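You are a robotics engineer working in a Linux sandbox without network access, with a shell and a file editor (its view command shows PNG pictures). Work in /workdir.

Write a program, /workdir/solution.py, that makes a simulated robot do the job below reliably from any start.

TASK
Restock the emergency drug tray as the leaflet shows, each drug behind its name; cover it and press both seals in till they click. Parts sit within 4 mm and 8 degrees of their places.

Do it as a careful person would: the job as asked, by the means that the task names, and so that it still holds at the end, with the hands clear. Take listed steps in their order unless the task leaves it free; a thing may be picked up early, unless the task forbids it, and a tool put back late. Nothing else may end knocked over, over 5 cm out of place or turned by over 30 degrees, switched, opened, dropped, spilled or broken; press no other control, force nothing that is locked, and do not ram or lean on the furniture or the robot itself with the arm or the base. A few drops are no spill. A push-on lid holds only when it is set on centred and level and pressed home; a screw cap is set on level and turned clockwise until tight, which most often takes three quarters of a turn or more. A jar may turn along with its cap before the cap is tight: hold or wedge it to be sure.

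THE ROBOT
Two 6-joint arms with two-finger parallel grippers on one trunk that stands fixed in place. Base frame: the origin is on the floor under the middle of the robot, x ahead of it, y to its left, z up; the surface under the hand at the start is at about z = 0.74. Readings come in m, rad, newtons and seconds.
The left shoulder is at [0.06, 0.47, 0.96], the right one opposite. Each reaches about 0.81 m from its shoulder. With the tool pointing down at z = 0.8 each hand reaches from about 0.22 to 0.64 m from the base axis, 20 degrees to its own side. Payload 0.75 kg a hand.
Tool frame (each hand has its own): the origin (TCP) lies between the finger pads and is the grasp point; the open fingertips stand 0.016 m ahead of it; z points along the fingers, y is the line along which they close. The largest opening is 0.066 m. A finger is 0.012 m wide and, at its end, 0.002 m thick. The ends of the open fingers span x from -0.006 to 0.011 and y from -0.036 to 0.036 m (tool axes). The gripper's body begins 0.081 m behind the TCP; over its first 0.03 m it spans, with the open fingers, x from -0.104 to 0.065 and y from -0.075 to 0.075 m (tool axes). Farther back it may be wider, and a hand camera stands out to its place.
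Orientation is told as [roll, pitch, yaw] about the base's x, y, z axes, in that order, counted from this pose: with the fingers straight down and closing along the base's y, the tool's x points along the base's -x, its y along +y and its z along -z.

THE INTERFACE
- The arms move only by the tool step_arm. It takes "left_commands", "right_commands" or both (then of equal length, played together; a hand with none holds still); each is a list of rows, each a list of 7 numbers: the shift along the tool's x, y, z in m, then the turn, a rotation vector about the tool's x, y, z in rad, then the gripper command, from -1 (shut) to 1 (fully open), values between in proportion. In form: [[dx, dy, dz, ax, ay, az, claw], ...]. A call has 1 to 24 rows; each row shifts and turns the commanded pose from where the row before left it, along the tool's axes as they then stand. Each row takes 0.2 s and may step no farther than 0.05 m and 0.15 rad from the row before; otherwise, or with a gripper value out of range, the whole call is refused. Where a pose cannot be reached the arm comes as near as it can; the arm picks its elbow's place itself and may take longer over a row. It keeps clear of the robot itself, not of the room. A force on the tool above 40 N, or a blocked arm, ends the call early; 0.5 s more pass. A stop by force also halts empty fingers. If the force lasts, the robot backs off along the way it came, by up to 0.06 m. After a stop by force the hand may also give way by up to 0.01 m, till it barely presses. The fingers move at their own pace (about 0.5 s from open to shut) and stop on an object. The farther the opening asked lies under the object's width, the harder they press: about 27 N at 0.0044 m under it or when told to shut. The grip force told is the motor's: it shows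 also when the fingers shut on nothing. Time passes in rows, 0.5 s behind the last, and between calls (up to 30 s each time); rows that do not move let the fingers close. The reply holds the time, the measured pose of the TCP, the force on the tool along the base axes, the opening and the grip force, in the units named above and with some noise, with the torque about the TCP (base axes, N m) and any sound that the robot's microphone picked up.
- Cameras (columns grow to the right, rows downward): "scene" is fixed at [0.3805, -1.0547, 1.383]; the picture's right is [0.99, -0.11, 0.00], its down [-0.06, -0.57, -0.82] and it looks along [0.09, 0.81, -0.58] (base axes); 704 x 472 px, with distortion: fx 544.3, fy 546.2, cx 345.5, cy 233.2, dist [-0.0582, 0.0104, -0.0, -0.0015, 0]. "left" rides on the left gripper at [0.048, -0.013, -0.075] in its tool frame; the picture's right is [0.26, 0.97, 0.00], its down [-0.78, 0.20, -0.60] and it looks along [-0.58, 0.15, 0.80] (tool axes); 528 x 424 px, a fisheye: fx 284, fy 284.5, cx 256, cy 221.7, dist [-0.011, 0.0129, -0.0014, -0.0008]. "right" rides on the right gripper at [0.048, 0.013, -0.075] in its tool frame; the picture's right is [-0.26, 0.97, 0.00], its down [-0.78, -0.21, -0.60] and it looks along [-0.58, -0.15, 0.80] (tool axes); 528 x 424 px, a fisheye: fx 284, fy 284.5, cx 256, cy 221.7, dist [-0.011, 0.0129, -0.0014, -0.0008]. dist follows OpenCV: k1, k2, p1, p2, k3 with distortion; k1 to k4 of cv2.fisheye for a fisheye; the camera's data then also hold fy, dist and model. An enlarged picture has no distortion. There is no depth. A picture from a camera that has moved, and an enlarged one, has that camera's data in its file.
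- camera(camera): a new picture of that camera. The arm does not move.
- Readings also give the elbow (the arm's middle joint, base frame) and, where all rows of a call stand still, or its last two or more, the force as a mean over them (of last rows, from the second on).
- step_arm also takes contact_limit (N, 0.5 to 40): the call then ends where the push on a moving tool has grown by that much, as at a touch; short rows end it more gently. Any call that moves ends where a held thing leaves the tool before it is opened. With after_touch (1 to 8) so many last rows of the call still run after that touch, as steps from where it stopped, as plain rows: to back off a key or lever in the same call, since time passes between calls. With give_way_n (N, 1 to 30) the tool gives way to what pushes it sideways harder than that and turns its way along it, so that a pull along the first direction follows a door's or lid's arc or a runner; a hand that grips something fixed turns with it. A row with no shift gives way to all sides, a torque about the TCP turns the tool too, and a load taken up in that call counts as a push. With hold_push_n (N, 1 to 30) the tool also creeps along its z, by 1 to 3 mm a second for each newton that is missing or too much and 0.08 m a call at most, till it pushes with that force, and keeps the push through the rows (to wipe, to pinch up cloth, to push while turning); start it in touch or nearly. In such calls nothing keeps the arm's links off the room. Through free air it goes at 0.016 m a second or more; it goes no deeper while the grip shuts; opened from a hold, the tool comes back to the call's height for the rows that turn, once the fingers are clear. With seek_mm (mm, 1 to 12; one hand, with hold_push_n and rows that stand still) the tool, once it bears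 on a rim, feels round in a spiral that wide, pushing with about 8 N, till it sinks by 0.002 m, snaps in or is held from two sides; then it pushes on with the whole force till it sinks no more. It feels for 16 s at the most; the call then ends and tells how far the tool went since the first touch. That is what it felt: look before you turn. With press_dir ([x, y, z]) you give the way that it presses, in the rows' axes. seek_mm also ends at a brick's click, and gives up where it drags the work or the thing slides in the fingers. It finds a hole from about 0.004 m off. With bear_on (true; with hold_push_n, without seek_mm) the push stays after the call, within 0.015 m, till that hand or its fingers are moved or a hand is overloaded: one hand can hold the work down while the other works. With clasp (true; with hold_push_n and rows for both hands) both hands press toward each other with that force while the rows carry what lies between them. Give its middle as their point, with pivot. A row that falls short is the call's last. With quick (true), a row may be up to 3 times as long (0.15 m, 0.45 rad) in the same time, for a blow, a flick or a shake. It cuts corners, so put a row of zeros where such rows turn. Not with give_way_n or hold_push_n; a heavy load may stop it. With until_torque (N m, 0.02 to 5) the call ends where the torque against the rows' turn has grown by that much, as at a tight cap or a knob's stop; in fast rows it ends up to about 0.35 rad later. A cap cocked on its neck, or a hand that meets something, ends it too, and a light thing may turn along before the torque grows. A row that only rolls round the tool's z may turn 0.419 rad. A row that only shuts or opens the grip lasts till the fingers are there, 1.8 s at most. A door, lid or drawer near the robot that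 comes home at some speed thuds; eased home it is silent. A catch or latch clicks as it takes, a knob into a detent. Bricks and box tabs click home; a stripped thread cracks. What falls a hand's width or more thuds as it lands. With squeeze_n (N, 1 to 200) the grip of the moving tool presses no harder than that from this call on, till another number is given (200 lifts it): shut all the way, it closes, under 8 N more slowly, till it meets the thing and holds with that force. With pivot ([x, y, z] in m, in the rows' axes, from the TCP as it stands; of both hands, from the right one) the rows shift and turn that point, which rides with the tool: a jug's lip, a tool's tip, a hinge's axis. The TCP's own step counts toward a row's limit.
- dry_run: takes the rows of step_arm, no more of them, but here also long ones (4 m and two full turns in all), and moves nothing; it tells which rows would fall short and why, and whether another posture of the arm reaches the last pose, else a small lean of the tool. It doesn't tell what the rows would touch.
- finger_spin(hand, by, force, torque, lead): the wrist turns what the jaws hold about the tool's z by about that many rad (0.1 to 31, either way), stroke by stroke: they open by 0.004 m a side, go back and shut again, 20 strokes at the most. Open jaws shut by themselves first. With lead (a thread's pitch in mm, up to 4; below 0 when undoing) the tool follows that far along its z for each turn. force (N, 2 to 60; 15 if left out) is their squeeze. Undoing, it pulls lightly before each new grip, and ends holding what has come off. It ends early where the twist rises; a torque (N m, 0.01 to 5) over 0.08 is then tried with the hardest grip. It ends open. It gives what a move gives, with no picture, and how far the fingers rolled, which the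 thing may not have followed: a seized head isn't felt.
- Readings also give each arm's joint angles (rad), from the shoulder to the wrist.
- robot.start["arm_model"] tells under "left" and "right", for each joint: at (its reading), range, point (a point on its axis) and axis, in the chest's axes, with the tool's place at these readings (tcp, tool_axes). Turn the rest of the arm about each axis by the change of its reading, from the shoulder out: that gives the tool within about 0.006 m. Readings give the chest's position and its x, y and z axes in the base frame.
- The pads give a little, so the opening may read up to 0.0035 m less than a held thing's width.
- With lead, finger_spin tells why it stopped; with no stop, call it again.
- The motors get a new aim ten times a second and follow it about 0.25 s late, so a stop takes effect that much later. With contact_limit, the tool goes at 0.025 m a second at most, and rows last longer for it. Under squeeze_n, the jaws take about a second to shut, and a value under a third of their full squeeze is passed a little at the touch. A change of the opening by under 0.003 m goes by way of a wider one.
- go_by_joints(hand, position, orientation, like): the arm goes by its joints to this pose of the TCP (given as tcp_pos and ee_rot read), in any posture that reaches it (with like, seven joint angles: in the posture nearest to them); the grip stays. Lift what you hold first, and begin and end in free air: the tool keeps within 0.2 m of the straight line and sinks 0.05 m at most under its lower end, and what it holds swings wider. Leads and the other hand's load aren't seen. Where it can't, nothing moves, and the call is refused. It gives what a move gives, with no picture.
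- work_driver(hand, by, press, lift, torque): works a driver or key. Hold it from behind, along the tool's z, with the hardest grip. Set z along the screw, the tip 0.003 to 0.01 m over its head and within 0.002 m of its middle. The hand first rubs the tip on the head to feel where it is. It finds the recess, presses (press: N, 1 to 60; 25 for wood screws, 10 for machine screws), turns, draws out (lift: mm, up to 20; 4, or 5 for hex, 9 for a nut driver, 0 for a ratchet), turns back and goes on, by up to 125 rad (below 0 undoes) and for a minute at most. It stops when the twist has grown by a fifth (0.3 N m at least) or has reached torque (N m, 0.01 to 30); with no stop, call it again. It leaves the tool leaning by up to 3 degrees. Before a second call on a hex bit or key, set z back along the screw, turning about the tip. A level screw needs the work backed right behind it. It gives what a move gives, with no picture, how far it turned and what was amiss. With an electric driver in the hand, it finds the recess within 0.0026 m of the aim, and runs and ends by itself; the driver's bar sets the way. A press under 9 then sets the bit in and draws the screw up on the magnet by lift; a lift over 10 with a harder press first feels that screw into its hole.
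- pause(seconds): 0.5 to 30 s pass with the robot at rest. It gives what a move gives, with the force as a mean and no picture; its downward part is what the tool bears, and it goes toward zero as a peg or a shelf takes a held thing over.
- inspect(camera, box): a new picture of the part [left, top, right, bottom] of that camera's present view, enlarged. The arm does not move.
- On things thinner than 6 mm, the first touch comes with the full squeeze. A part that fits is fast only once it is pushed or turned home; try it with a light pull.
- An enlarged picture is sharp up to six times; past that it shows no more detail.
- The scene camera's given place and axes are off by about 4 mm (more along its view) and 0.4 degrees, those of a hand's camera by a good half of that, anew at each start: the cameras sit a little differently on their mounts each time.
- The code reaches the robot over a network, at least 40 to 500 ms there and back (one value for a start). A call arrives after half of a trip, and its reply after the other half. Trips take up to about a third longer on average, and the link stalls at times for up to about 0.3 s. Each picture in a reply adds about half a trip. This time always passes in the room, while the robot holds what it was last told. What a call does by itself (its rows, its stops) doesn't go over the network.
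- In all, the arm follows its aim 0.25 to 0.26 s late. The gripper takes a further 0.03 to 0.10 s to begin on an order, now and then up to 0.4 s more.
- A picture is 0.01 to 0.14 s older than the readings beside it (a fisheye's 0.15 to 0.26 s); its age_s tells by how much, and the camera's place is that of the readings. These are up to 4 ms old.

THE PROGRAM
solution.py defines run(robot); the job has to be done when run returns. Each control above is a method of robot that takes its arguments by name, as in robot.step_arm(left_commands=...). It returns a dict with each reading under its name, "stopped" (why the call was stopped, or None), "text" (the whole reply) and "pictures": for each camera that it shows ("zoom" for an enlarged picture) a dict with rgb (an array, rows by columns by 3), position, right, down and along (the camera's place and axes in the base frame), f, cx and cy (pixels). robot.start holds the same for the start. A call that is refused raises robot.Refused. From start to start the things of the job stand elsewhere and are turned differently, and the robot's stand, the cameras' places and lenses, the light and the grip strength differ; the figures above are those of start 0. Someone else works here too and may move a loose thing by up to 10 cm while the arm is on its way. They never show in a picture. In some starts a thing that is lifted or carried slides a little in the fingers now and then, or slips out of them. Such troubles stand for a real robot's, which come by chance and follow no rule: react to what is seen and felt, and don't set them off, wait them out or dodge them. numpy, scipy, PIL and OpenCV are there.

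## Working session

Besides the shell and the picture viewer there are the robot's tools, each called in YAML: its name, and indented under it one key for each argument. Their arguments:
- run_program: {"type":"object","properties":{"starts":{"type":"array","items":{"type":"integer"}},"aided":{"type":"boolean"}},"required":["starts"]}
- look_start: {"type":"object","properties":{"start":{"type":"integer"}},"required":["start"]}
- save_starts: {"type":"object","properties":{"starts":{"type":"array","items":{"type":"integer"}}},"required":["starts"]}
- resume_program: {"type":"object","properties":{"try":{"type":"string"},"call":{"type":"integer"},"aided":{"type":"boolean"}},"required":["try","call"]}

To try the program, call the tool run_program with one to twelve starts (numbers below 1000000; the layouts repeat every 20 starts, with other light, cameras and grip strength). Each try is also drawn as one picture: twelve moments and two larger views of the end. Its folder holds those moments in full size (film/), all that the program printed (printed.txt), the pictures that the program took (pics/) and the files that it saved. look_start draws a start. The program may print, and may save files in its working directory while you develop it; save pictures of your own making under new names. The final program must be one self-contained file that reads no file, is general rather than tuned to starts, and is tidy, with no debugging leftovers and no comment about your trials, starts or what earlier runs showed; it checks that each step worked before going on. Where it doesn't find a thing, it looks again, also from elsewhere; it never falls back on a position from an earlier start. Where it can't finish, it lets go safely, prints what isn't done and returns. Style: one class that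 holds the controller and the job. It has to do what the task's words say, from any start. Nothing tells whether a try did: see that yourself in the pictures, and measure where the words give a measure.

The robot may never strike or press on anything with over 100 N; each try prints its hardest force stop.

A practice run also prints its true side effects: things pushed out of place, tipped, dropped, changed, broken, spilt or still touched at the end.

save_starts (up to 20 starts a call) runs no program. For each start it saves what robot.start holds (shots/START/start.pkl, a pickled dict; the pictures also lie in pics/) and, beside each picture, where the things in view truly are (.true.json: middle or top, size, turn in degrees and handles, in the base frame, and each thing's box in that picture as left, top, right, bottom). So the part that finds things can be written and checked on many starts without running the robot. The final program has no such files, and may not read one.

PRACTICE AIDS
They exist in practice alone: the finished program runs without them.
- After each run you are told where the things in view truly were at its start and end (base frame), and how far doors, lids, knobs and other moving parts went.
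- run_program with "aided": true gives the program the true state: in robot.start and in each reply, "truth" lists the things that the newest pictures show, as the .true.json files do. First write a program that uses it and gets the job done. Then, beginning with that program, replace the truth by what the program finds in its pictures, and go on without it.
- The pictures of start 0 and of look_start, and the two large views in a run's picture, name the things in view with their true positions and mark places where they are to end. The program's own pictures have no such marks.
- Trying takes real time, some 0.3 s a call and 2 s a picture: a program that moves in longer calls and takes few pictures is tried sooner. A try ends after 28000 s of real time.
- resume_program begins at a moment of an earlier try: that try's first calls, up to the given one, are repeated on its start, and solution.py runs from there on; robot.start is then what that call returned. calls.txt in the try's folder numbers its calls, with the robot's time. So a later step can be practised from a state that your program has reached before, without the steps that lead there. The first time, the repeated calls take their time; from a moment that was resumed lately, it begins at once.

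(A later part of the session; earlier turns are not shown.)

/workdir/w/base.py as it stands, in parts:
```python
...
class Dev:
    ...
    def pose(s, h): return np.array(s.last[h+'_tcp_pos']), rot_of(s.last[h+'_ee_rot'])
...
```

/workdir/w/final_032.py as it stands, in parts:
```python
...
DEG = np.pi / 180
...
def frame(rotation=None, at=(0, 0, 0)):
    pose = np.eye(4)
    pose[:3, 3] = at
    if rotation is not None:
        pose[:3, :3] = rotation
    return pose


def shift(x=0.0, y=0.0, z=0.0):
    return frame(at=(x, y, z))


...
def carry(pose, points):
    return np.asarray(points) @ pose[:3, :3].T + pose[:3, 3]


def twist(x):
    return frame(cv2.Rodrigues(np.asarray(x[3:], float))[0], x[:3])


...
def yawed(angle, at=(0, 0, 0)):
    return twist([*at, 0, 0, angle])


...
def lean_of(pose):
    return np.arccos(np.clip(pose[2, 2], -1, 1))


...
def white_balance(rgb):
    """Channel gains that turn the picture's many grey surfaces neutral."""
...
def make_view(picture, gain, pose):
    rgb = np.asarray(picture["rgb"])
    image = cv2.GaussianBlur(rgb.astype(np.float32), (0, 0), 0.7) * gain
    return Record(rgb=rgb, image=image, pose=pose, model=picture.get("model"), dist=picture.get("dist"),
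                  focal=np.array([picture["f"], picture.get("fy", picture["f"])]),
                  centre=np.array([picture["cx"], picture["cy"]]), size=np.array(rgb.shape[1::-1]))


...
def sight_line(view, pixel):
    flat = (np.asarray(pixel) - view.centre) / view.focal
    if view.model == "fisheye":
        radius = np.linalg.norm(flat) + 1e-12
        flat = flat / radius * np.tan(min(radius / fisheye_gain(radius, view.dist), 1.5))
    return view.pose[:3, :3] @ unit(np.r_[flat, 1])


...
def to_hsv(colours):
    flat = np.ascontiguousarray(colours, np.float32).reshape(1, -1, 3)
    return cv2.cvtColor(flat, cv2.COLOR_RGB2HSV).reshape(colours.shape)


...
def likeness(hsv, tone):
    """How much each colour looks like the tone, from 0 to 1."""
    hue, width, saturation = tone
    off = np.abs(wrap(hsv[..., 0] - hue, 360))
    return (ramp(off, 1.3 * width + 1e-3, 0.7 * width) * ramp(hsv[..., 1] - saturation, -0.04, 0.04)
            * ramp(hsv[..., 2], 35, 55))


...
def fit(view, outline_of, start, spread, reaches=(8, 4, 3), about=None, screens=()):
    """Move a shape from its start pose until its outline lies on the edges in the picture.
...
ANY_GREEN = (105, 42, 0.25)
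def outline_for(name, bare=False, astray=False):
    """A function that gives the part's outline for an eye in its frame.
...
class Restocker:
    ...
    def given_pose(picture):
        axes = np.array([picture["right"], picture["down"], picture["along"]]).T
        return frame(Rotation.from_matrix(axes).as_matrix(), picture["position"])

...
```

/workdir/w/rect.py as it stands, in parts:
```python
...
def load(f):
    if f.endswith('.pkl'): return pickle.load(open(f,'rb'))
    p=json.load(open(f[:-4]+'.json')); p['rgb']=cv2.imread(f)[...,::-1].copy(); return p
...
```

```bash
cd /workdir; awk 'NR>=455 {printf "%s:%.1f%s ", $1, $2, ($4=="step_arm"?"":"("$4")")}' runs/034_start102/calls.txt; echo; python3 - <<'EOF'
import cv2, glob, numpy as np
fs = sorted(glob.glob('runs/034_start102/pics/*_zoom.png'))[-12:]
L = []
for f in fs:
    im = cv2.imread(f); print(f[-12:], im.shape); im = cv2.resize(im, (480, 480), interpolation=cv2.INTER_AREA)
    cv2.putText(im, f[-12:-9], (6, 26), 0, .9, (0, 0, 255), 2); L.append(im)
cv2.imwrite('w/a.png', np.vstack([np.hstack(L[i:i+4]) for i in range(0, 12, 4)]))
EOF
```

```text
455:748.7 456:750.7 457:754.1 458:757.8 459:758.0(inspect) 460:759.9 461:761.8 462:763.7 463:765.0 464:766.5 465:767.8 466:769.9 467:770.1(inspect) 468:771.7 469:774.4 470:774.6(inspect) 471:776.6 472:778.5 473:779.8 474:780.9 475:782.0 476:783.9 477:787.5 478:789.9 479:790.0(inspect) 480:792.1 481:792.3(inspect) 482:794.7 483:794.9(inspect) 484:797.7 485:797.9(inspect) 486:800.1 487:800.3(inspect) 488:802.5 489:806.0 490:806.2(inspect) 491:808.5 492:808.7(inspect) 493:812.7 494:815.0 495:815.1(inspect) 496:817.2 497:817.3(inspect) 498:819.7 499:819.9(inspect) 500:822.8 501:823.0(inspect) 502:825.2 503:825.4(inspect) 504:827.6 505:831.1 506:831.3(inspect) 507:833.6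 508:833.8(inspect) 509:837.7 510:840.0 511:840.2(inspect) 512:842.2 513:842.4(inspect) 514:844.8 515:845.0(inspect) 516:847.8 517:848.0(inspect) 518:850.2 519:850.5(inspect) 520:852.7 521:856.0 522:856.1(inspect) 523:858.4 524:858.6(inspect) 525:862.6 
552_zoom.png (528, 528, 3)
555_zoom.png (528, 528, 3)
557_zoom.png (528, 528, 3)
560_zoom.png (528, 528, 3)
562_zoom.png (528, 528, 3)
565_zoom.png (528, 528, 3)
567_zoom.png (528, 528, 3)
569_zoom.png (528, 528, 3)
571_zoom.png (528, 528, 3)
573_zoom.png (528, 528, 3)
576_zoom.png (528, 528, 3)
578_zoom.png (528, 528, 3)
```

View /workdir/w/a.png

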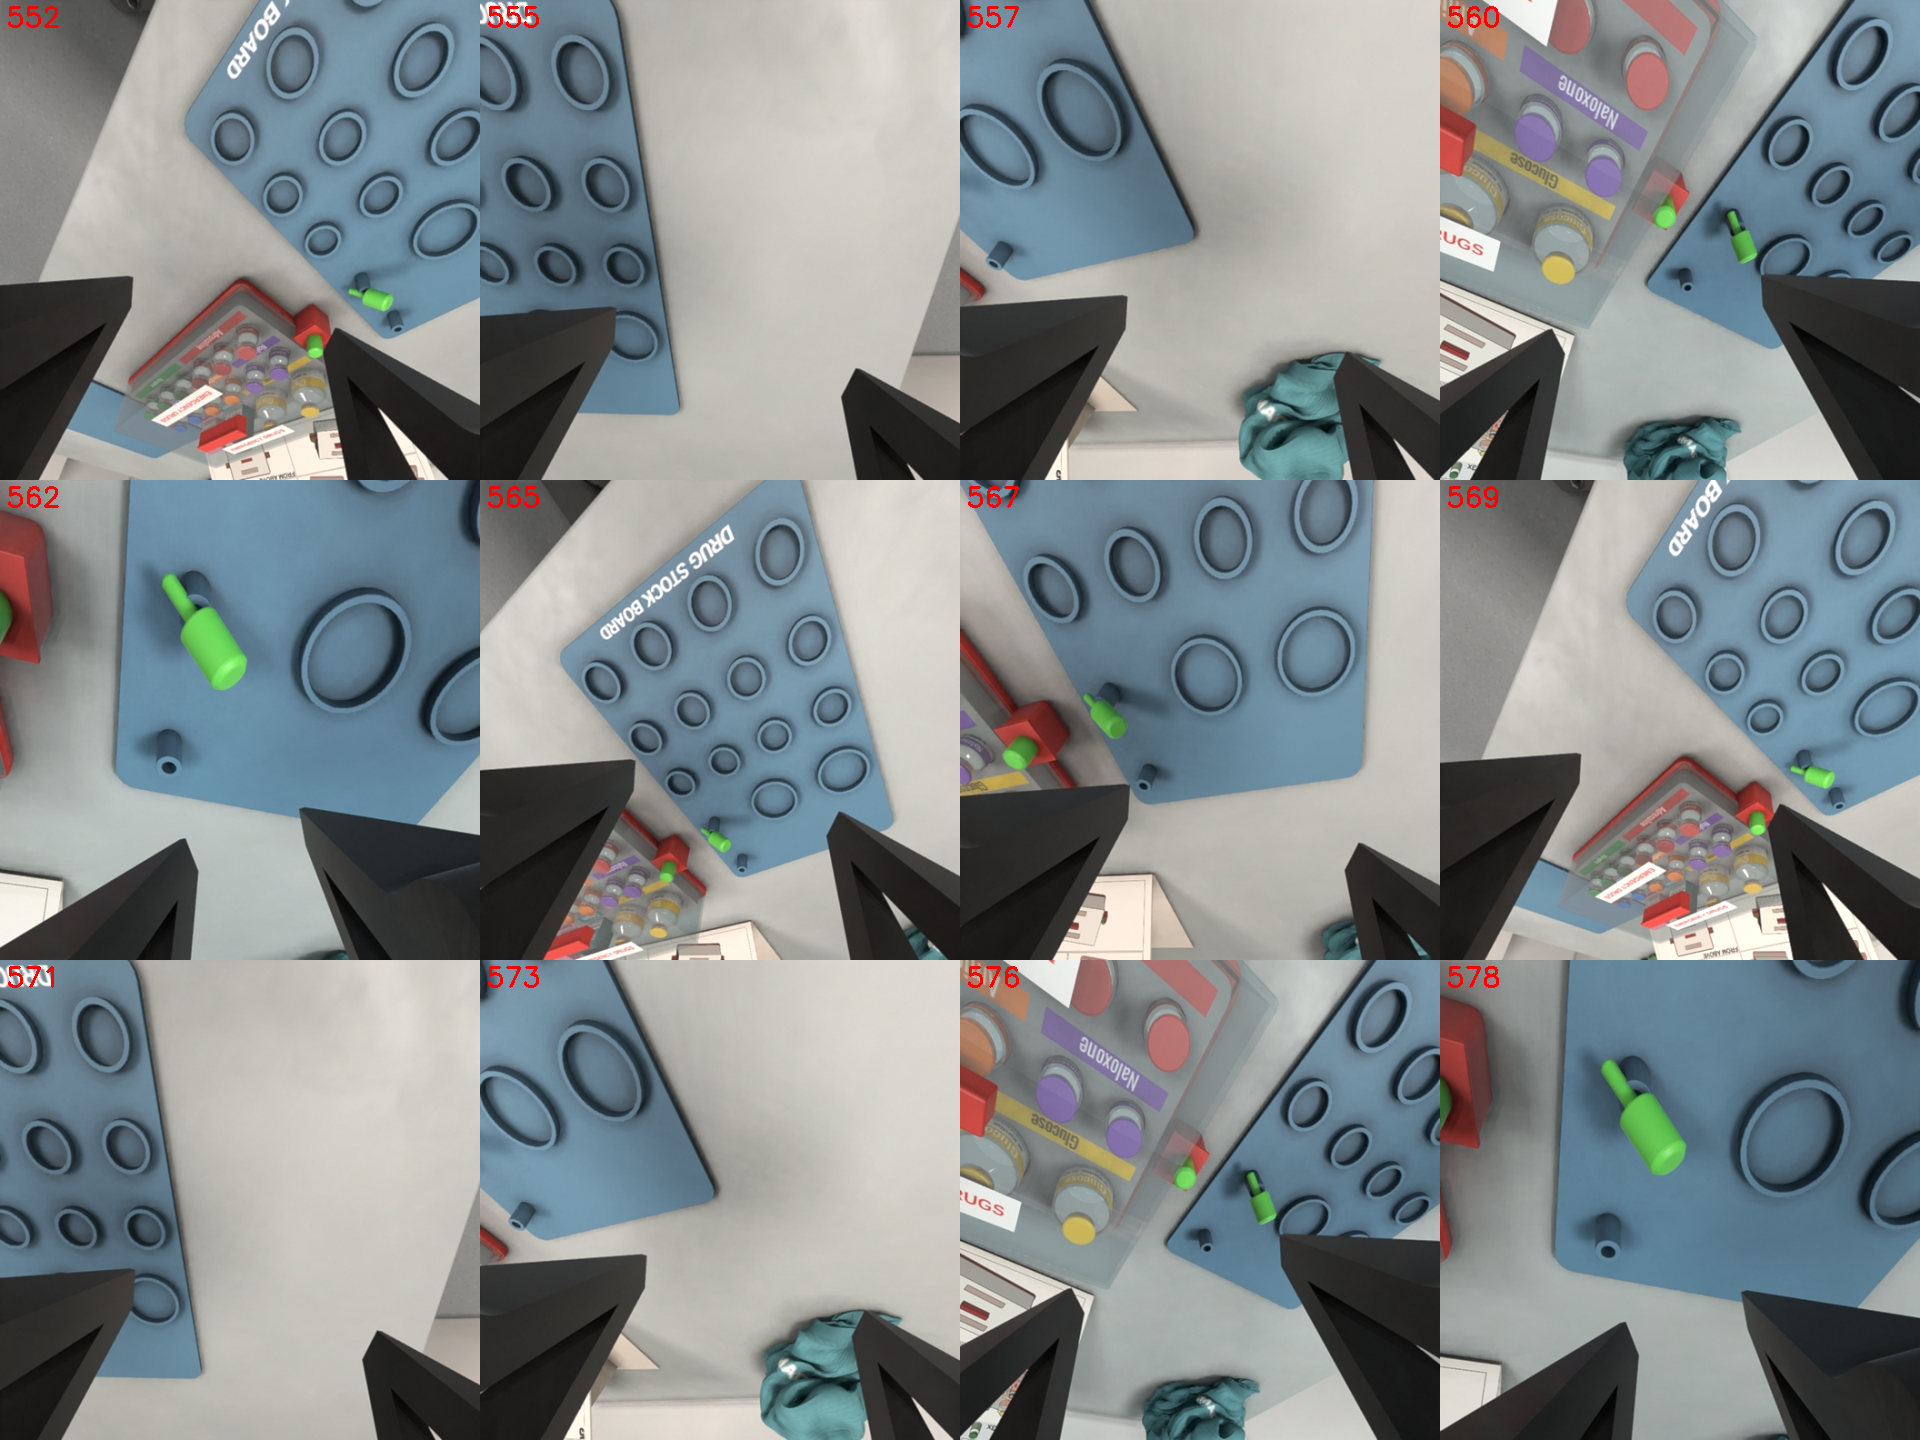

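View /workdir/runs/034_start102/film/../film.png

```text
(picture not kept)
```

```bash
cd /workdir; python3 - <<'EOF'
import cv2, glob, numpy as np
al = sorted(glob.glob('runs/034_start102/pics/*_zoom.png'))
fs = al[-30:-18]
L = []
for f in fs:
    im = cv2.imread(f); im = cv2.resize(im, (480, 480), interpolation=cv2.INTER_AREA)
    cv2.putText(im, f[-12:-9], (6, 26), 0, .9, (0, 0, 255), 2); L.append(im)
cv2.imwrite('w/a.png', np.vstack([np.hstack(L[i:i+4]) for i in range(0, 12, 4)]))
print([f[-12:-9] for f in al[-32:]])
im = cv2.imread('runs/034_start102/film/11_863s.png'); print(im.shape)
h, w = im.shape[:2]
cv2.imwrite('w/b.png', cv2.resize(im[int(.3*h):int(.62*h), int(.33*w):int(.65*w)], None, fx=4, fy=4, interpolation=cv2.INTER_CUBIC))
EOF
awk 'NR>=425 && NR<=480 {printf "%s:%.1f%s ", $1, $2, ($4=="step_arm"?"":"("$4")")}' runs/034_start102/calls.txt
```

```text
['464', '473', '475', '483', '486', '488', '497', '499', '511', '519', '522', '532', '534', '536', '538', '540', '543', '545', '548', '550', '552', '555', '557', '560', '562', '565', '567', '569', '571', '573', '576', '578']
(400, 640, 3)
425:699.2(inspect) 426:701.9 427:703.2 428:704.5 429:705.6 430:707.3 431:710.2 432:710.4(inspect) 433:712.9 434:715.2 435:715.4(inspect) 436:718.6 437:718.8(inspect) 438:721.1 439:723.0 440:724.9 441:726.2 442:727.3 443:729.2 444:731.1 445:733.0 446:733.2(inspect) 447:736.4 448:736.5(inspect) 449:738.9 450:740.9 451:743.2 452:745.4 453:746.7 454:747.6 455:748.7 456:750.7 457:754.1 458:757.8 459:758.0(inspect) 460:759.9 461:761.8 462:763.7 463:765.0 464:766.5 465:767.8 466:769.9 467:770.1(inspect) 468:771.7 469:774.4 470:774.6(inspect) 471:776.6 472:778.5 473:779.8 474:780.9 475:782.0 476:783.9 477:787.5 478:789.9 479:790.0(inspect) 480:792.1 
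```

View /workdir/w/a.png

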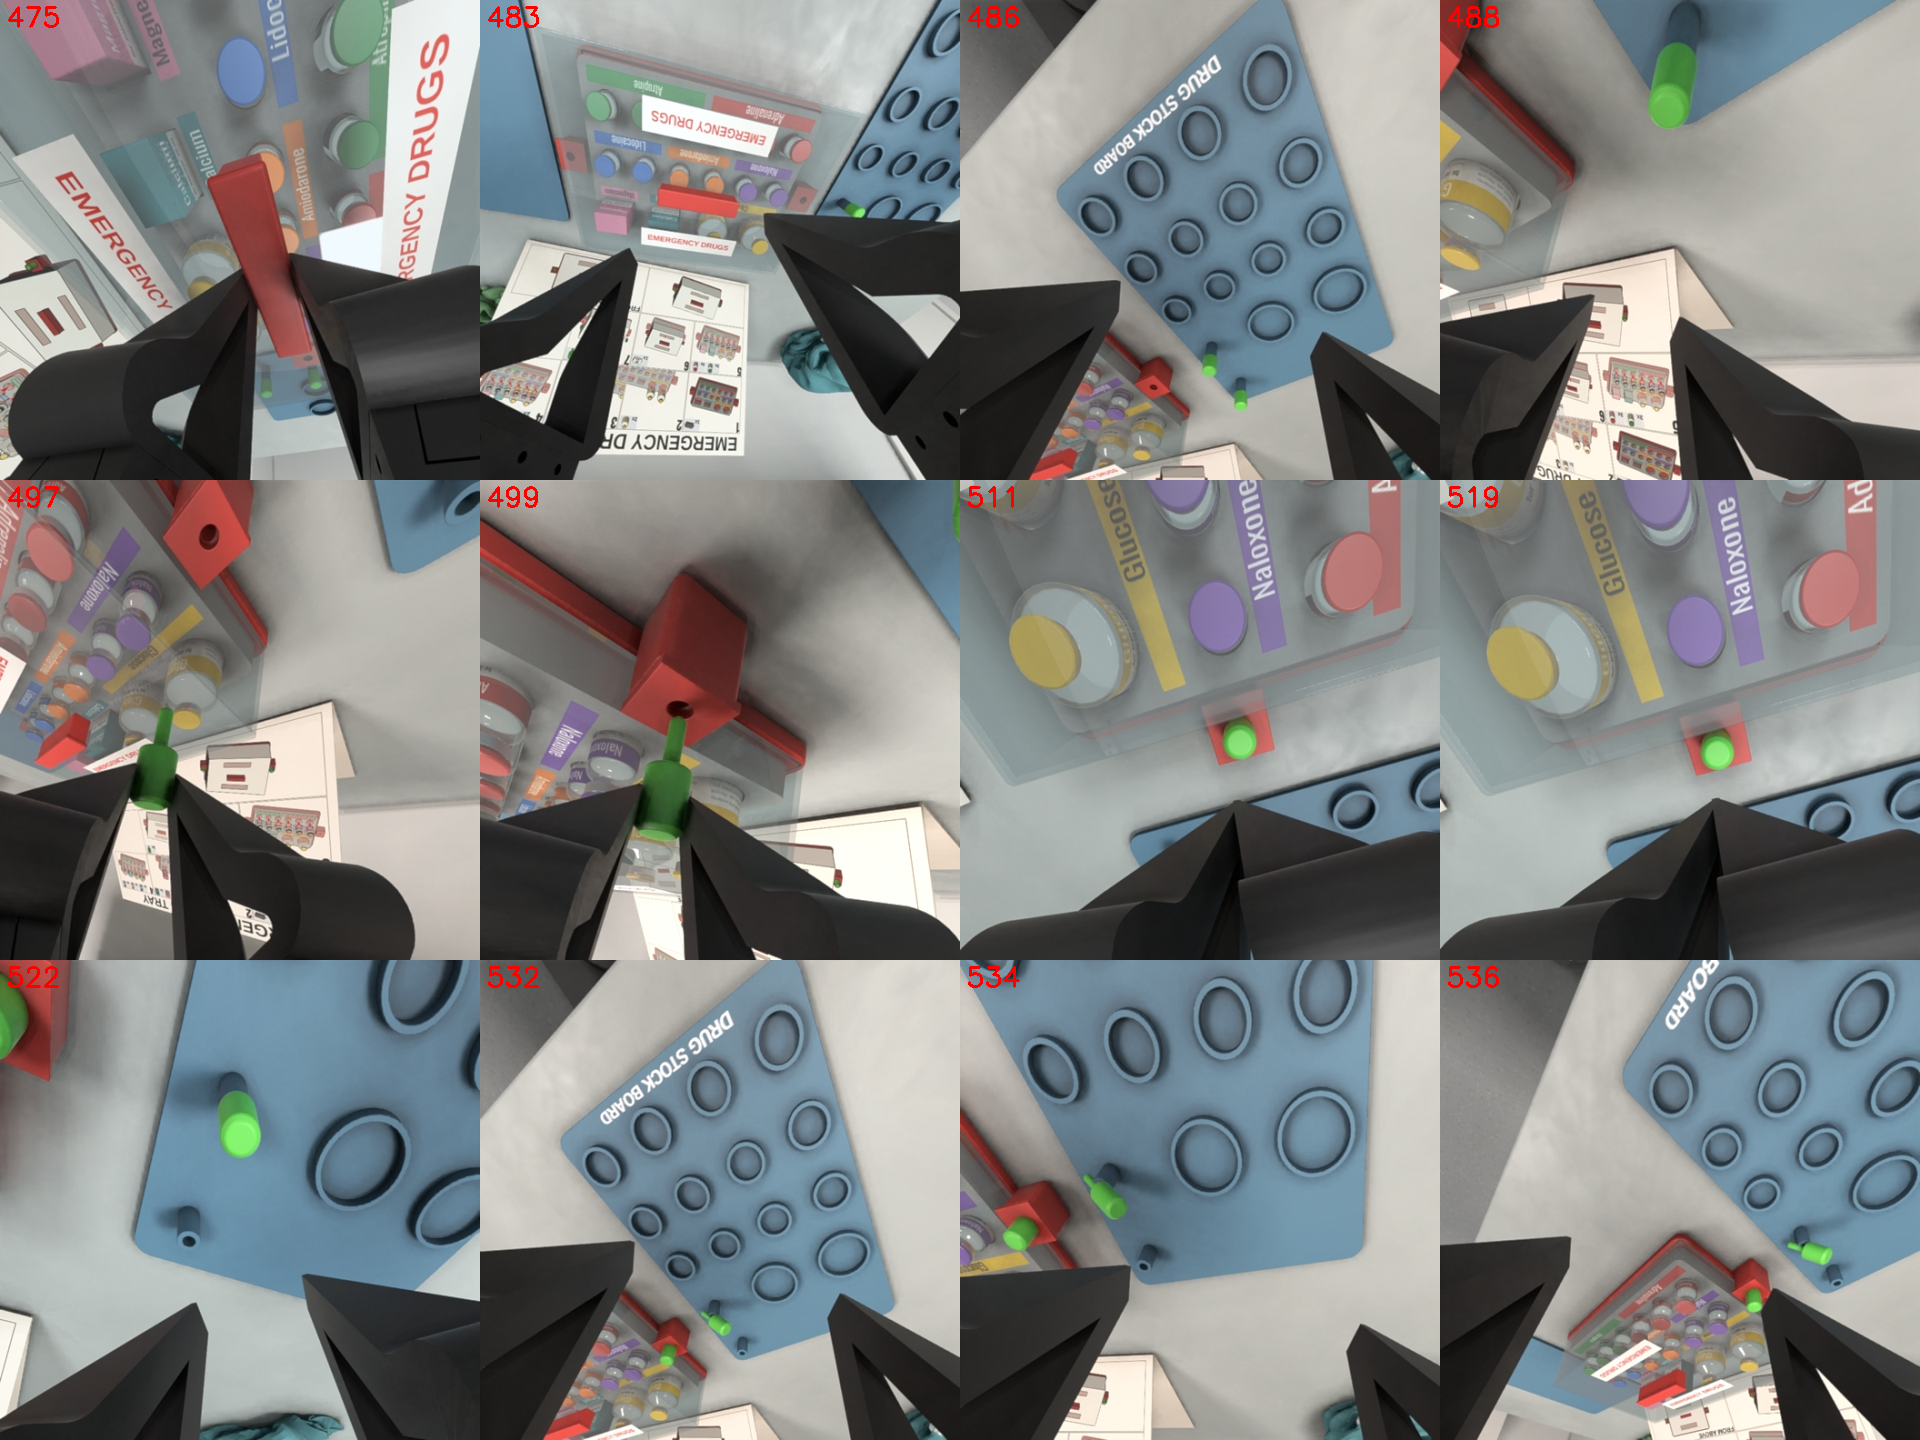

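View /workdir/w/b.png

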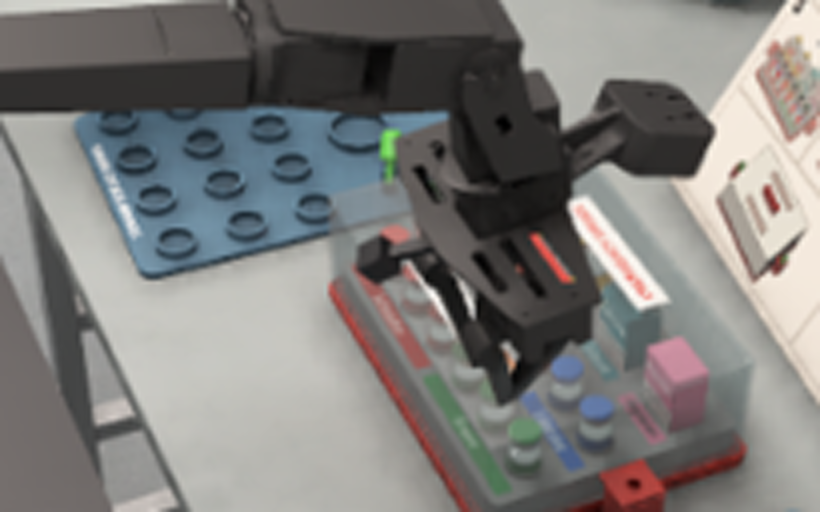

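```bash
cd /workdir; cat > w/t34.py <<'EOF'
import json
exec(open('w/final_032.py').read())
def V(n):
    fn=f'runs/034_start102/pics/{n}_zoom.png'; p=json.load(open(fn[:-3]+'json')); p['rgb']=cv2.imread(fn)[...,::-1].copy()
    return make_view(p, white_balance(p['rgb']), Restocker.given_pose(p))
for n in (522,562,578):
    v=V(n); eye=v.pose[:3,3]
    m=(likeness(to_hsv(v.image),ANY_GREEN)>.5).astype(np.uint8); k,lab,st,mid=cv2.connectedComponentsWithStats(m)
    i=1+np.argmax(st[1:,4]*(mid[1:,0]>100)); w=sight_line(v,mid[i]); best=None
    for z in (.76,.775,.79,.805):
        for lean in (0,25,50,75):
            for h in range(0,360,45) if lean else [0]:
                R=yawed(h*DEG)@twist([0,0,0,0,lean*DEG,0]); st0=frame(at=eye+w*(z-eye[2])/w[2])@R@shift(z=-.009)
                f=fit(v,outline_for('seal',n!=522),st0,[8,8,15,15,15,15],(20,12,6,4,3))
                if best is None or f.count*f.share>best.count*best.share: best=f
    P=best.pose; print(n,best.count,round(best.share,2),'under head',(P[:3,3]*1e3).round(),'pin tip',(carry(P,[0,0,-.02])*1e3).round(),'lean',round(lean_of(P)/DEG))
EOF
timeout 400 python3 w/t34.py
cat > solution.py <<'EOF'
import cv2, numpy as np
def run(robot):
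    def show(tag, r):
        print(tag, {k: r[k] for k in ('right_tcp_pos', 'right_ee_rot', 'right_contact_force', 'right_opening', 'right_finger_force')}, r.get('stopped'),
              [l for l in r.get('text', '').split('\n') if l and not l.startswith(('t:', 'left', 'right_', 'chest', 'right joints'))])
    def snap(name):
        cv2.imwrite(name + '.png', np.asarray(robot.inspect(camera='right', box=[150, 100, 370, 320])['pictures']['zoom']['rgb'])[..., ::-1])
    show('at', robot.start); snap('p0')
    show('shut', robot.step_arm(right_commands=[[0]*6 + [-1]])); snap('p1')
    show('wait', robot.step_arm(right_commands=[[0]*6 + [-1]]))
    show('open', robot.step_arm(right_commands=[[0]*6 + [-0.22]])); snap('p2')
    show('up', robot.step_arm(right_commands=[[0, 0, -.02, 0, 0, 0, -0.22]]*3 + [[0]*6 + [-0.22]]*2)); snap('p3')
EOF
```

```text
522 58 1.0 under head [497. -28. 769.] pin tip [496. -28. 749.] lean 1
562 79 0.99 under head [488. -39. 773.] pin tip [480. -51. 759.] lean 46
578 79 0.99 under head [488. -39. 773.] pin tip [480. -51. 759.] lean 46
```

resume_program:
  try: "034_start102"
  call: 473
  aided: true

```text
start 102: the program ran to its end; ended at 786 s after 8 calls; force stops 0; side effects: none; picture: runs/035_start102/film.png
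truly, at the start (base frame, m): emergency drug tray middle [0.499, -0.261, 0.757], turned -90.0 degrees; adrenaline vial middle [0.383, -0.026, 0.772], turned -115.0 degrees; adrenaline vial middle [0.328, 0.028, 0.772], turned -78.0 degrees; adrenaline vial middle [0.438, 0.082, 0.772], turned -91.0 degrees; atropine vial middle [0.383, 0.136, 0.772], turned -104.0 degrees; atropine vial middle [0.438, -0.026, 0.772], turned -67.0 degrees; atropine vial middle [0.328, 0.136, 0.772], turned -80.0 degrees; naloxone vial middle [0.383, 0.082, 0.772], turned -93.0 degrees; naloxone vial middle [0.438, 0.028, 0.772], turned -106.0 degrees; amiodarone vial middle [0.328, -0.026, 0.772], turned -69.0 degrees; amiodarone vial middle [0.438, 0.136, 0.772], turned -82.0 degrees; lidocaine vial middle [0.328, 0.082, 0.772], turned -95.0 degrees; lidocaine vial middle [0.383, 0.028, 0.772], turned -108.0 degrees; glucose vial middle [0.503, 0.127, 0.782], turned -98.0 degrees; calcium carton middle [0.573, 0.125, 0.779], turned -85.0 degrees; glucose vial middle [0.503, 0.052, 0.782], turned -78.0 degrees
truly, at the end (base frame, m): emergency drug tray middle [0.499, -0.261, 0.757], turned -90.0 degrees; adrenaline vial middle [0.443, -0.155, 0.78], turned -114.0 degrees; adrenaline vial middle [0.444, -0.198, 0.78], turned -68.0 degrees; adrenaline vial middle [0.443, -0.24, 0.78], turned -71.0 degrees; atropine vial middle [0.443, -0.365, 0.78], turned -104.0 degrees; atropine vial middle [0.443, -0.281, 0.78], turned -56.0 degrees; atropine vial middle [0.442, -0.324, 0.78], turned -80.0 degrees; naloxone vial middle [0.495, -0.197, 0.78], turned -93.0 degrees; naloxone vial middle [0.495, -0.157, 0.78], turned -126.0 degrees; amiodarone vial middle [0.494, -0.24, 0.78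], turned -59.0 degrees; amiodarone vial middle [0.495, -0.282, 0.78], turned -72.0 degrees; lidocaine vial middle [0.494, -0.324, 0.78], turned -95.0 degrees; lidocaine vial middle [0.495, -0.365, 0.78], turned -108.0 degrees; glucose vial middle [0.555, -0.228, 0.79], turned -98.0 degrees; calcium carton middle [0.556, -0.296, 0.787], turned -91.0 degrees; glucose vial middle [0.555, -0.163, 0.79], turned -77.0 degrees
at {'right_tcp_pos': [0.4982, -0.0285, 0.7955], 'right_ee_rot': [0.002, -0.36, 0.631], 'right_contact_force': [-3.7, -4.1, 1.9], 'right_opening': 0.0289, 'right_finger_force': 0.1} None []
shut {'right_tcp_pos': [0.4993, -0.0291, 0.7957], 'right_ee_rot': [0.0, -0.362, 0.631], 'right_contact_force': [-3.9, -3.5, 2.5], 'right_opening': 0.0149, 'right_finger_force': 27.9} None []
wait {'right_tcp_pos': [0.4993, -0.0292, 0.7955], 'right_ee_rot': [0.0, -0.362, 0.631], 'right_contact_force': [-3.2, -3.4, 1.2], 'right_opening': 0.0149, 'right_finger_force': 28.6} None []
open {'right_tcp_pos': [0.4985, -0.0284, 0.7948], 'right_ee_rot': [0.009, -0.359, 0.625], 'right_contact_force': [-5.7, -5.7, 1.3], 'right_opening': 0.0256, 'right_finger_force': 0.0} None []
up {'right_tcp_pos': [0.4839, -0.0444, 0.8354], 'right_ee_rot': [0.003, -0.344, 0.625], 'right_contact_force': [8.4, 7.5, -2.2], 'right_opening': 0.0256, 'right_finger_force': 0.1} None []
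```

```bash
cd /workdir; cp w/final_032.py solution.py; d=$(ls -dt runs/* | head -1); echo $d; ls $d; python3 - "$d" <<'EOF'
import cv2, sys, numpy as np
cv2.imwrite('w/a.png', np.hstack([cv2.resize(cv2.imread(f'{sys.argv[1]}/p{k}.png'), (480, 480)) for k in range(4)]))
EOF
```

```text
runs/035_start102
calls.txt
film
film.png
p0.png
p1.png
p2.png
p3.png
pics
printed.txt
solution.py
```

View /workdir/w/a.png

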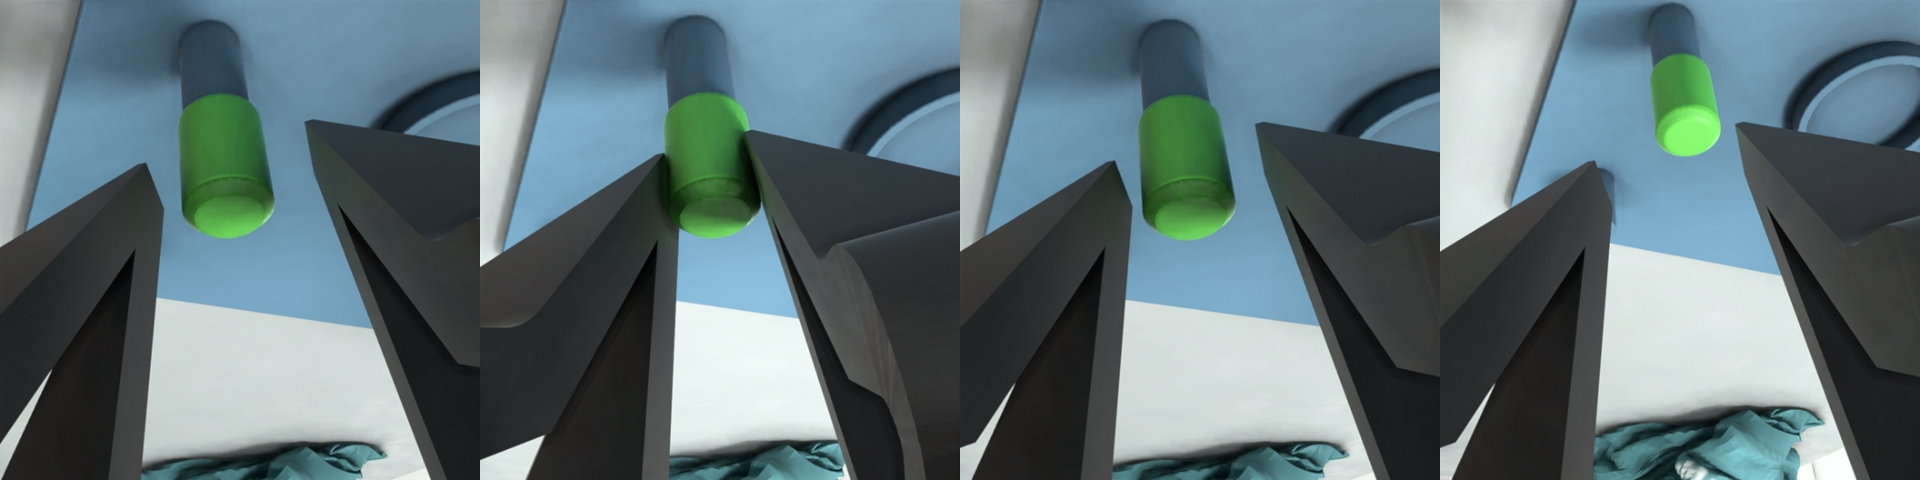

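```bash
cd /workdir; cat > solution.py <<'EOF'
import cv2, numpy as np
def run(robot):
    def show(tag, r):
        print(tag, {k: r[k] for k in ('t', 'right_tcp_pos', 'right_ee_rot', 'right_contact_force', 'right_opening', 'right_finger_force')}, r.get('stopped'),
              [l for l in r.get('text', '').split('\n') if l and not l.startswith(('t:', 'left', 'right_', 'chest', 'right joints'))])
    def snap(name):
        cv2.imwrite(name + '.png', np.asarray(robot.inspect(camera='right', box=[150, 100, 370, 320])['pictures']['zoom']['rgb'])[..., ::-1])
    show('at', robot.start); snap('p0')
    show('pause', robot.pause(seconds=1)); snap('p1')
    show('open', robot.step_arm(right_commands=[[0]*6 + [-0.22]])); snap('p2')
    show('up', robot.step_arm(right_commands=[[0, 0, -.02, 0, 0, 0, -0.22]]*3 + [[0]*6 + [-0.22]]*2)); snap('p3')
EOF
```

```text
(no output)
```

resume_program:
  try: "034_start102"
  call: 474
  aided: true

```text
start 102: the program ran to its end; ended at 787 s after 7 calls; force stops 0; side effects: none; picture: runs/036_start102/film.png
truly, at the start (base frame, m): emergency drug tray middle [0.499, -0.261, 0.757], turned -90.0 degrees; adrenaline vial middle [0.383, -0.026, 0.772], turned -115.0 degrees; adrenaline vial middle [0.328, 0.028, 0.772], turned -78.0 degrees; adrenaline vial middle [0.438, 0.082, 0.772], turned -91.0 degrees; atropine vial middle [0.383, 0.136, 0.772], turned -104.0 degrees; atropine vial middle [0.438, -0.026, 0.772], turned -67.0 degrees; atropine vial middle [0.328, 0.136, 0.772], turned -80.0 degrees; naloxone vial middle [0.383, 0.082, 0.772], turned -93.0 degrees; naloxone vial middle [0.438, 0.028, 0.772], turned -106.0 degrees; amiodarone vial middle [0.328, -0.026, 0.772], turned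 -69.0 degrees; amiodarone vial middle [0.438, 0.136, 0.772], turned -82.0 degrees; lidocaine vial middle [0.328, 0.082, 0.772], turned -95.0 degrees; lidocaine vial middle [0.383, 0.028, 0.772], turned -108.0 degrees; glucose vial middle [0.503, 0.127, 0.782], turned -98.0 degrees; calcium carton middle [0.573, 0.125, 0.779], turned -85.0 degrees; glucose vial middle [0.503, 0.052, 0.782], turned -78.0 degrees
truly, at the end (base frame, m): emergency drug tray middle [0.499, -0.261, 0.757], turned -90.0 degrees; adrenaline vial middle [0.443, -0.155, 0.78], turned -114.0 degrees; adrenaline vial middle [0.444, -0.198, 0.78], turned -68.0 degrees; adrenaline vial middle [0.443, -0.24, 0.78], turned -71.0 degrees; atropine vial middle [0.443, -0.365, 0.78], turned -104.0 degrees; atropine vial middle [0.443, -0.281, 0.78], turned -56.0 degrees; atropine vial middle [0.442, -0.324, 0.78], turned -80.0 degrees; naloxone vial middle [0.495, -0.197, 0.78], turned -93.0 degrees; naloxone vial middle [0.495, -0.157, 0.78], turned -126.0 degrees; amiodarone vial middle [0.494, -0.24, 0.78], turned -59.0 degrees; amiodarone vial middle [0.495, -0.282, 0.78], turned -72.0 degrees; lidocaine vial middle [0.494, -0.324, 0.78], turned -95.0 degrees; lidocaine vial middle [0.495, -0.365, 0.78], turned -108.0 degrees; glucose vial middle [0.555, -0.228, 0.79], turned -98.0 degrees; calcium carton middle [0.556, -0.296, 0.787], turned -91.0 degrees; glucose vial middle [0.555, -0.163, 0.79], turned -77.0 degrees
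at {'t': 780.9, 'right_tcp_pos': [0.5034, -0.0305, 0.7965], 'right_ee_rot': [0.004, -0.37, 0.618], 'right_contact_force': [1.0, 2.6, 4.7], 'right_opening': 0.0103, 'right_finger_force': 10.5} None []
pause {'t': 782.9, 'right_tcp_pos': [0.5031, -0.0294, 0.7969], 'right_ee_rot': [0.005, -0.37, 0.62], 'right_contact_force': [0.1, -1.3, 1.5], 'right_opening': 0.0, 'right_finger_force': 22.1} None []
open {'t': 784.3, 'right_tcp_pos': [0.5022, -0.0294, 0.7962], 'right_ee_rot': [0.009, -0.365, 0.616], 'right_contact_force': [-0.4, -1.2, 1.3], 'right_opening': 0.0258, 'right_finger_force': 0.1} None []
up {'t': 786.3, 'right_tcp_pos': [0.4852, -0.0478, 0.8371], 'right_ee_rot': [0.003, -0.344, 0.614], 'right_contact_force': [6.9, 7.8, -3.5], 'right_opening': 0.0258, 'right_finger_force': 0.0} None []
```

```bash
cd /workdir; cp solution.py w/probe.py; cp w/final_032.py solution.py; d=$(ls -dt runs/* | head -1); echo $d; python3 - "$d" <<'EOF'
import cv2, sys, numpy as np
cv2.imwrite('w/a.png', np.hstack([cv2.resize(cv2.imread(f'{sys.argv[1]}/p{k}.png'), (480, 480)) for k in range(4)]))
EOF
```

```text
runs/036_start102
```

View /workdir/w/a.png

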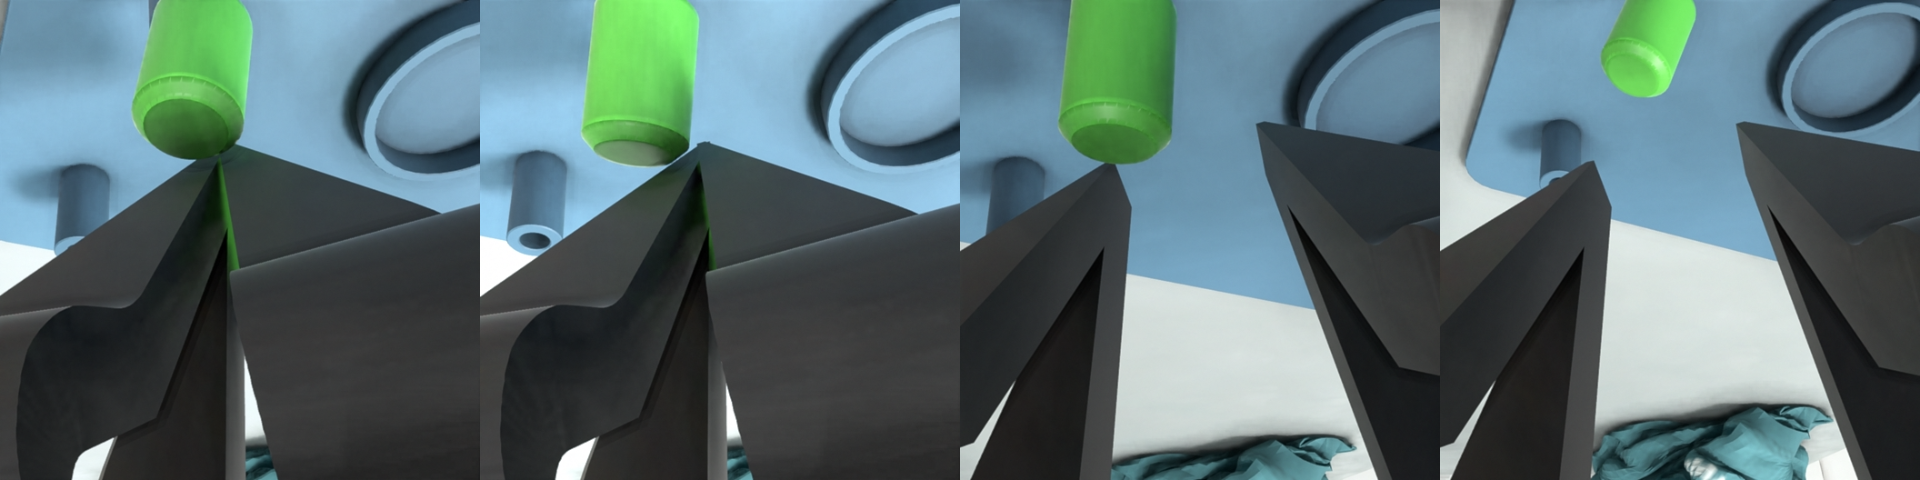

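```bash
cd /workdir; cat > w/squeeze.py <<'EOF'
import cv2, numpy as np
def run(robot):
    rng = np.random.default_rng(SEED); at = np.zeros(3); out = []
    def row(c, d=(0, 0, 0)): return [*map(float, d), 0, 0, 0, c]
    for k in range(N):
        r = robot.step_arm(right_commands=[row(-1)], **FIRST)
        if FIRST: r = robot.step_arm(right_commands=[row(-1)], squeeze_n=200)
        gap = r['right_opening'] * 1e3
        out.append(f"{at[0]*1e3:.0f},{at[1]*1e3:.0f}:{gap:.1f}")
        if not 11.7 < gap < 17.7: print('LOST at grasp', k); break
        robot.step_arm(right_commands=[row(-0.125)])
        to = np.r_[rng.uniform(-.002, .002), rng.uniform(-.005, .005), 0]
        robot.step_arm(right_commands=[row(-0.125, to - at)]); at = to
    print(len(out), 'grasps', *out[-14:])
    cv2.imwrite('p0.png', np.asarray(robot.inspect(camera='right', box=[150, 100, 370, 320])['pictures']['zoom']['rgb'])[..., ::-1])
EOF
(echo "SEED, N, FIRST = 1, 80, {}"; cat w/squeeze.py) > solution.py
```

```text
(no output)
```

resume_program:
  try: "034_start102"
  call: 473
  aided: true

```text
start 102: the program ran to its end; ended at 781 s after 2 calls; force stops 0; side effects: none; picture: runs/037_start102/film.png
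truly, at the start (base frame, m): emergency drug tray middle [0.499, -0.261, 0.757], turned -90.0 degrees; adrenaline vial middle [0.383, -0.026, 0.772], turned -115.0 degrees; adrenaline vial middle [0.328, 0.028, 0.772], turned -78.0 degrees; adrenaline vial middle [0.438, 0.082, 0.772], turned -91.0 degrees; atropine vial middle [0.383, 0.136, 0.772], turned -104.0 degrees; atropine vial middle [0.438, -0.026, 0.772], turned -67.0 degrees; atropine vial middle [0.328, 0.136, 0.772], turned -80.0 degrees; naloxone vial middle [0.383, 0.082, 0.772], turned -93.0 degrees; naloxone vial middle [0.438, 0.028, 0.772], turned -106.0 degrees; amiodarone vial middle [0.328, -0.026, 0.772], turned -69.0 degrees; amiodarone vial middle [0.438, 0.136, 0.772], turned -82.0 degrees; lidocaine vial middle [0.328, 0.082, 0.772], turned -95.0 degrees; lidocaine vial middle [0.383, 0.028, 0.772], turned -108.0 degrees; glucose vial middle [0.503, 0.127, 0.782], turned -98.0 degrees; calcium carton middle [0.573, 0.125, 0.779], turned -85.0 degrees; glucose vial middle [0.503, 0.052, 0.782], turned -78.0 degrees
truly, at the end (base frame, m): emergency drug tray middle [0.499, -0.261, 0.757], turned -90.0 degrees; adrenaline vial middle [0.443, -0.155, 0.78], turned -114.0 degrees; adrenaline vial middle [0.444, -0.198, 0.78], turned -68.0 degrees; adrenaline vial middle [0.443, -0.24, 0.78], turned -71.0 degrees; atropine vial middle [0.443, -0.365, 0.78], turned -104.0 degrees; atropine vial middle [0.443, -0.281, 0.78], turned -56.0 degrees; atropine vial middle [0.442, -0.324, 0.78], turned -80.0 degrees; naloxone vial middle [0.495, -0.197, 0.78], turned -93.0 degrees; naloxone vial middle [0.495, -0.157, 0.78], turned -126.0 degrees; amiodarone vial middle [0.494, -0.24, 0.78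], turned -59.0 degrees; amiodarone vial middle [0.495, -0.282, 0.78], turned -72.0 degrees; lidocaine vial middle [0.494, -0.324, 0.78], turned -95.0 degrees; lidocaine vial middle [0.495, -0.365, 0.78], turned -108.0 degrees; glucose vial middle [0.555, -0.228, 0.79], turned -98.0 degrees; calcium carton middle [0.556, -0.296, 0.787], turned -91.0 degrees; glucose vial middle [0.555, -0.163, 0.79], turned -77.0 degrees
LOST at grasp 0
1 grasps 0,0:7.7
```

```bash
cd /workdir; (echo "SEED, N, FIRST = 1, 80, dict(squeeze_n=6)"; cat w/squeeze.py) > solution.py
```

```text
(no output)
```

resume_program:
  try: "034_start102"
  call: 473
  aided: true

```text
start 102: the program ran to its end; ended at 1201 s after 321 calls; force stops 0; side effects: none; picture: runs/038_start102/film.png
truly, at the start (base frame, m): emergency drug tray middle [0.499, -0.261, 0.757], turned -90.0 degrees; adrenaline vial middle [0.383, -0.026, 0.772], turned -115.0 degrees; adrenaline vial middle [0.328, 0.028, 0.772], turned -78.0 degrees; adrenaline vial middle [0.438, 0.082, 0.772], turned -91.0 degrees; atropine vial middle [0.383, 0.136, 0.772], turned -104.0 degrees; atropine vial middle [0.438, -0.026, 0.772], turned -67.0 degrees; atropine vial middle [0.328, 0.136, 0.772], turned -80.0 degrees; naloxone vial middle [0.383, 0.082, 0.772], turned -93.0 degrees; naloxone vial middle [0.438, 0.028, 0.772], turned -106.0 degrees; amiodarone vial middle [0.328, -0.026, 0.772], turned -69.0 degrees; amiodarone vial middle [0.438, 0.136, 0.772], turned -82.0 degrees; lidocaine vial middle [0.328, 0.082, 0.772], turned -95.0 degrees; lidocaine vial middle [0.383, 0.028, 0.772], turned -108.0 degrees; glucose vial middle [0.503, 0.127, 0.782], turned -98.0 degrees; calcium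 carton middle [0.573, 0.125, 0.779], turned -85.0 degrees; glucose vial middle [0.503, 0.052, 0.782], turned -78.0 degrees
truly, at the end (base frame, m): emergency drug tray middle [0.499, -0.261, 0.757], turned -90.0 degrees; adrenaline vial middle [0.443, -0.155, 0.78], turned -114.0 degrees; adrenaline vial middle [0.444, -0.198, 0.78], turned -68.0 degrees; adrenaline vial middle [0.443, -0.24, 0.78], turned -71.0 degrees; atropine vial middle [0.443, -0.365, 0.78], turned -104.0 degrees; atropine vial middle [0.443, -0.281, 0.78], turned -56.0 degrees; atropine vial middle [0.442, -0.324, 0.78], turned -80.0 degrees; naloxone vial middle [0.495, -0.197, 0.78], turned -93.0 degrees; naloxone vial middle [0.495, -0.157, 0.78], turned -126.0 degrees; amiodarone vial middle [0.494, -0.24, 0.78], turned -59.0 degrees; amiodarone vial middle [0.495, -0.282, 0.78], turned -72.0 degrees; lidocaine vial middle [0.494, -0.324, 0.78], turned -95.0 degrees; lidocaine vial middle [0.495, -0.365, 0.78], turned -108.0 degrees; glucose vial middle [0.555, -0.228, 0.79], turned -98.0 degrees; calcium carton middle [0.556, -0.296, 0.787], turned -91.0 degrees; glucose vial middle [0.555, -0.163, 0.79], turned -77.0 degrees
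80 grasps -1,1:14.5 2,3:14.7 1,3:14.9 0,4:14.8 1,0:14.5 -2,-0:14.4 -1,-4:14.8 0,3:14.8 -1,3:14.5 0,-4:14.5 2,-1:14.3 -1,3:14.7 -2,2:14.4 -1,-1:14.9
```

```bash
cd /workdir; cp w/final_032.py solution.py
```

```text
(no output)
```

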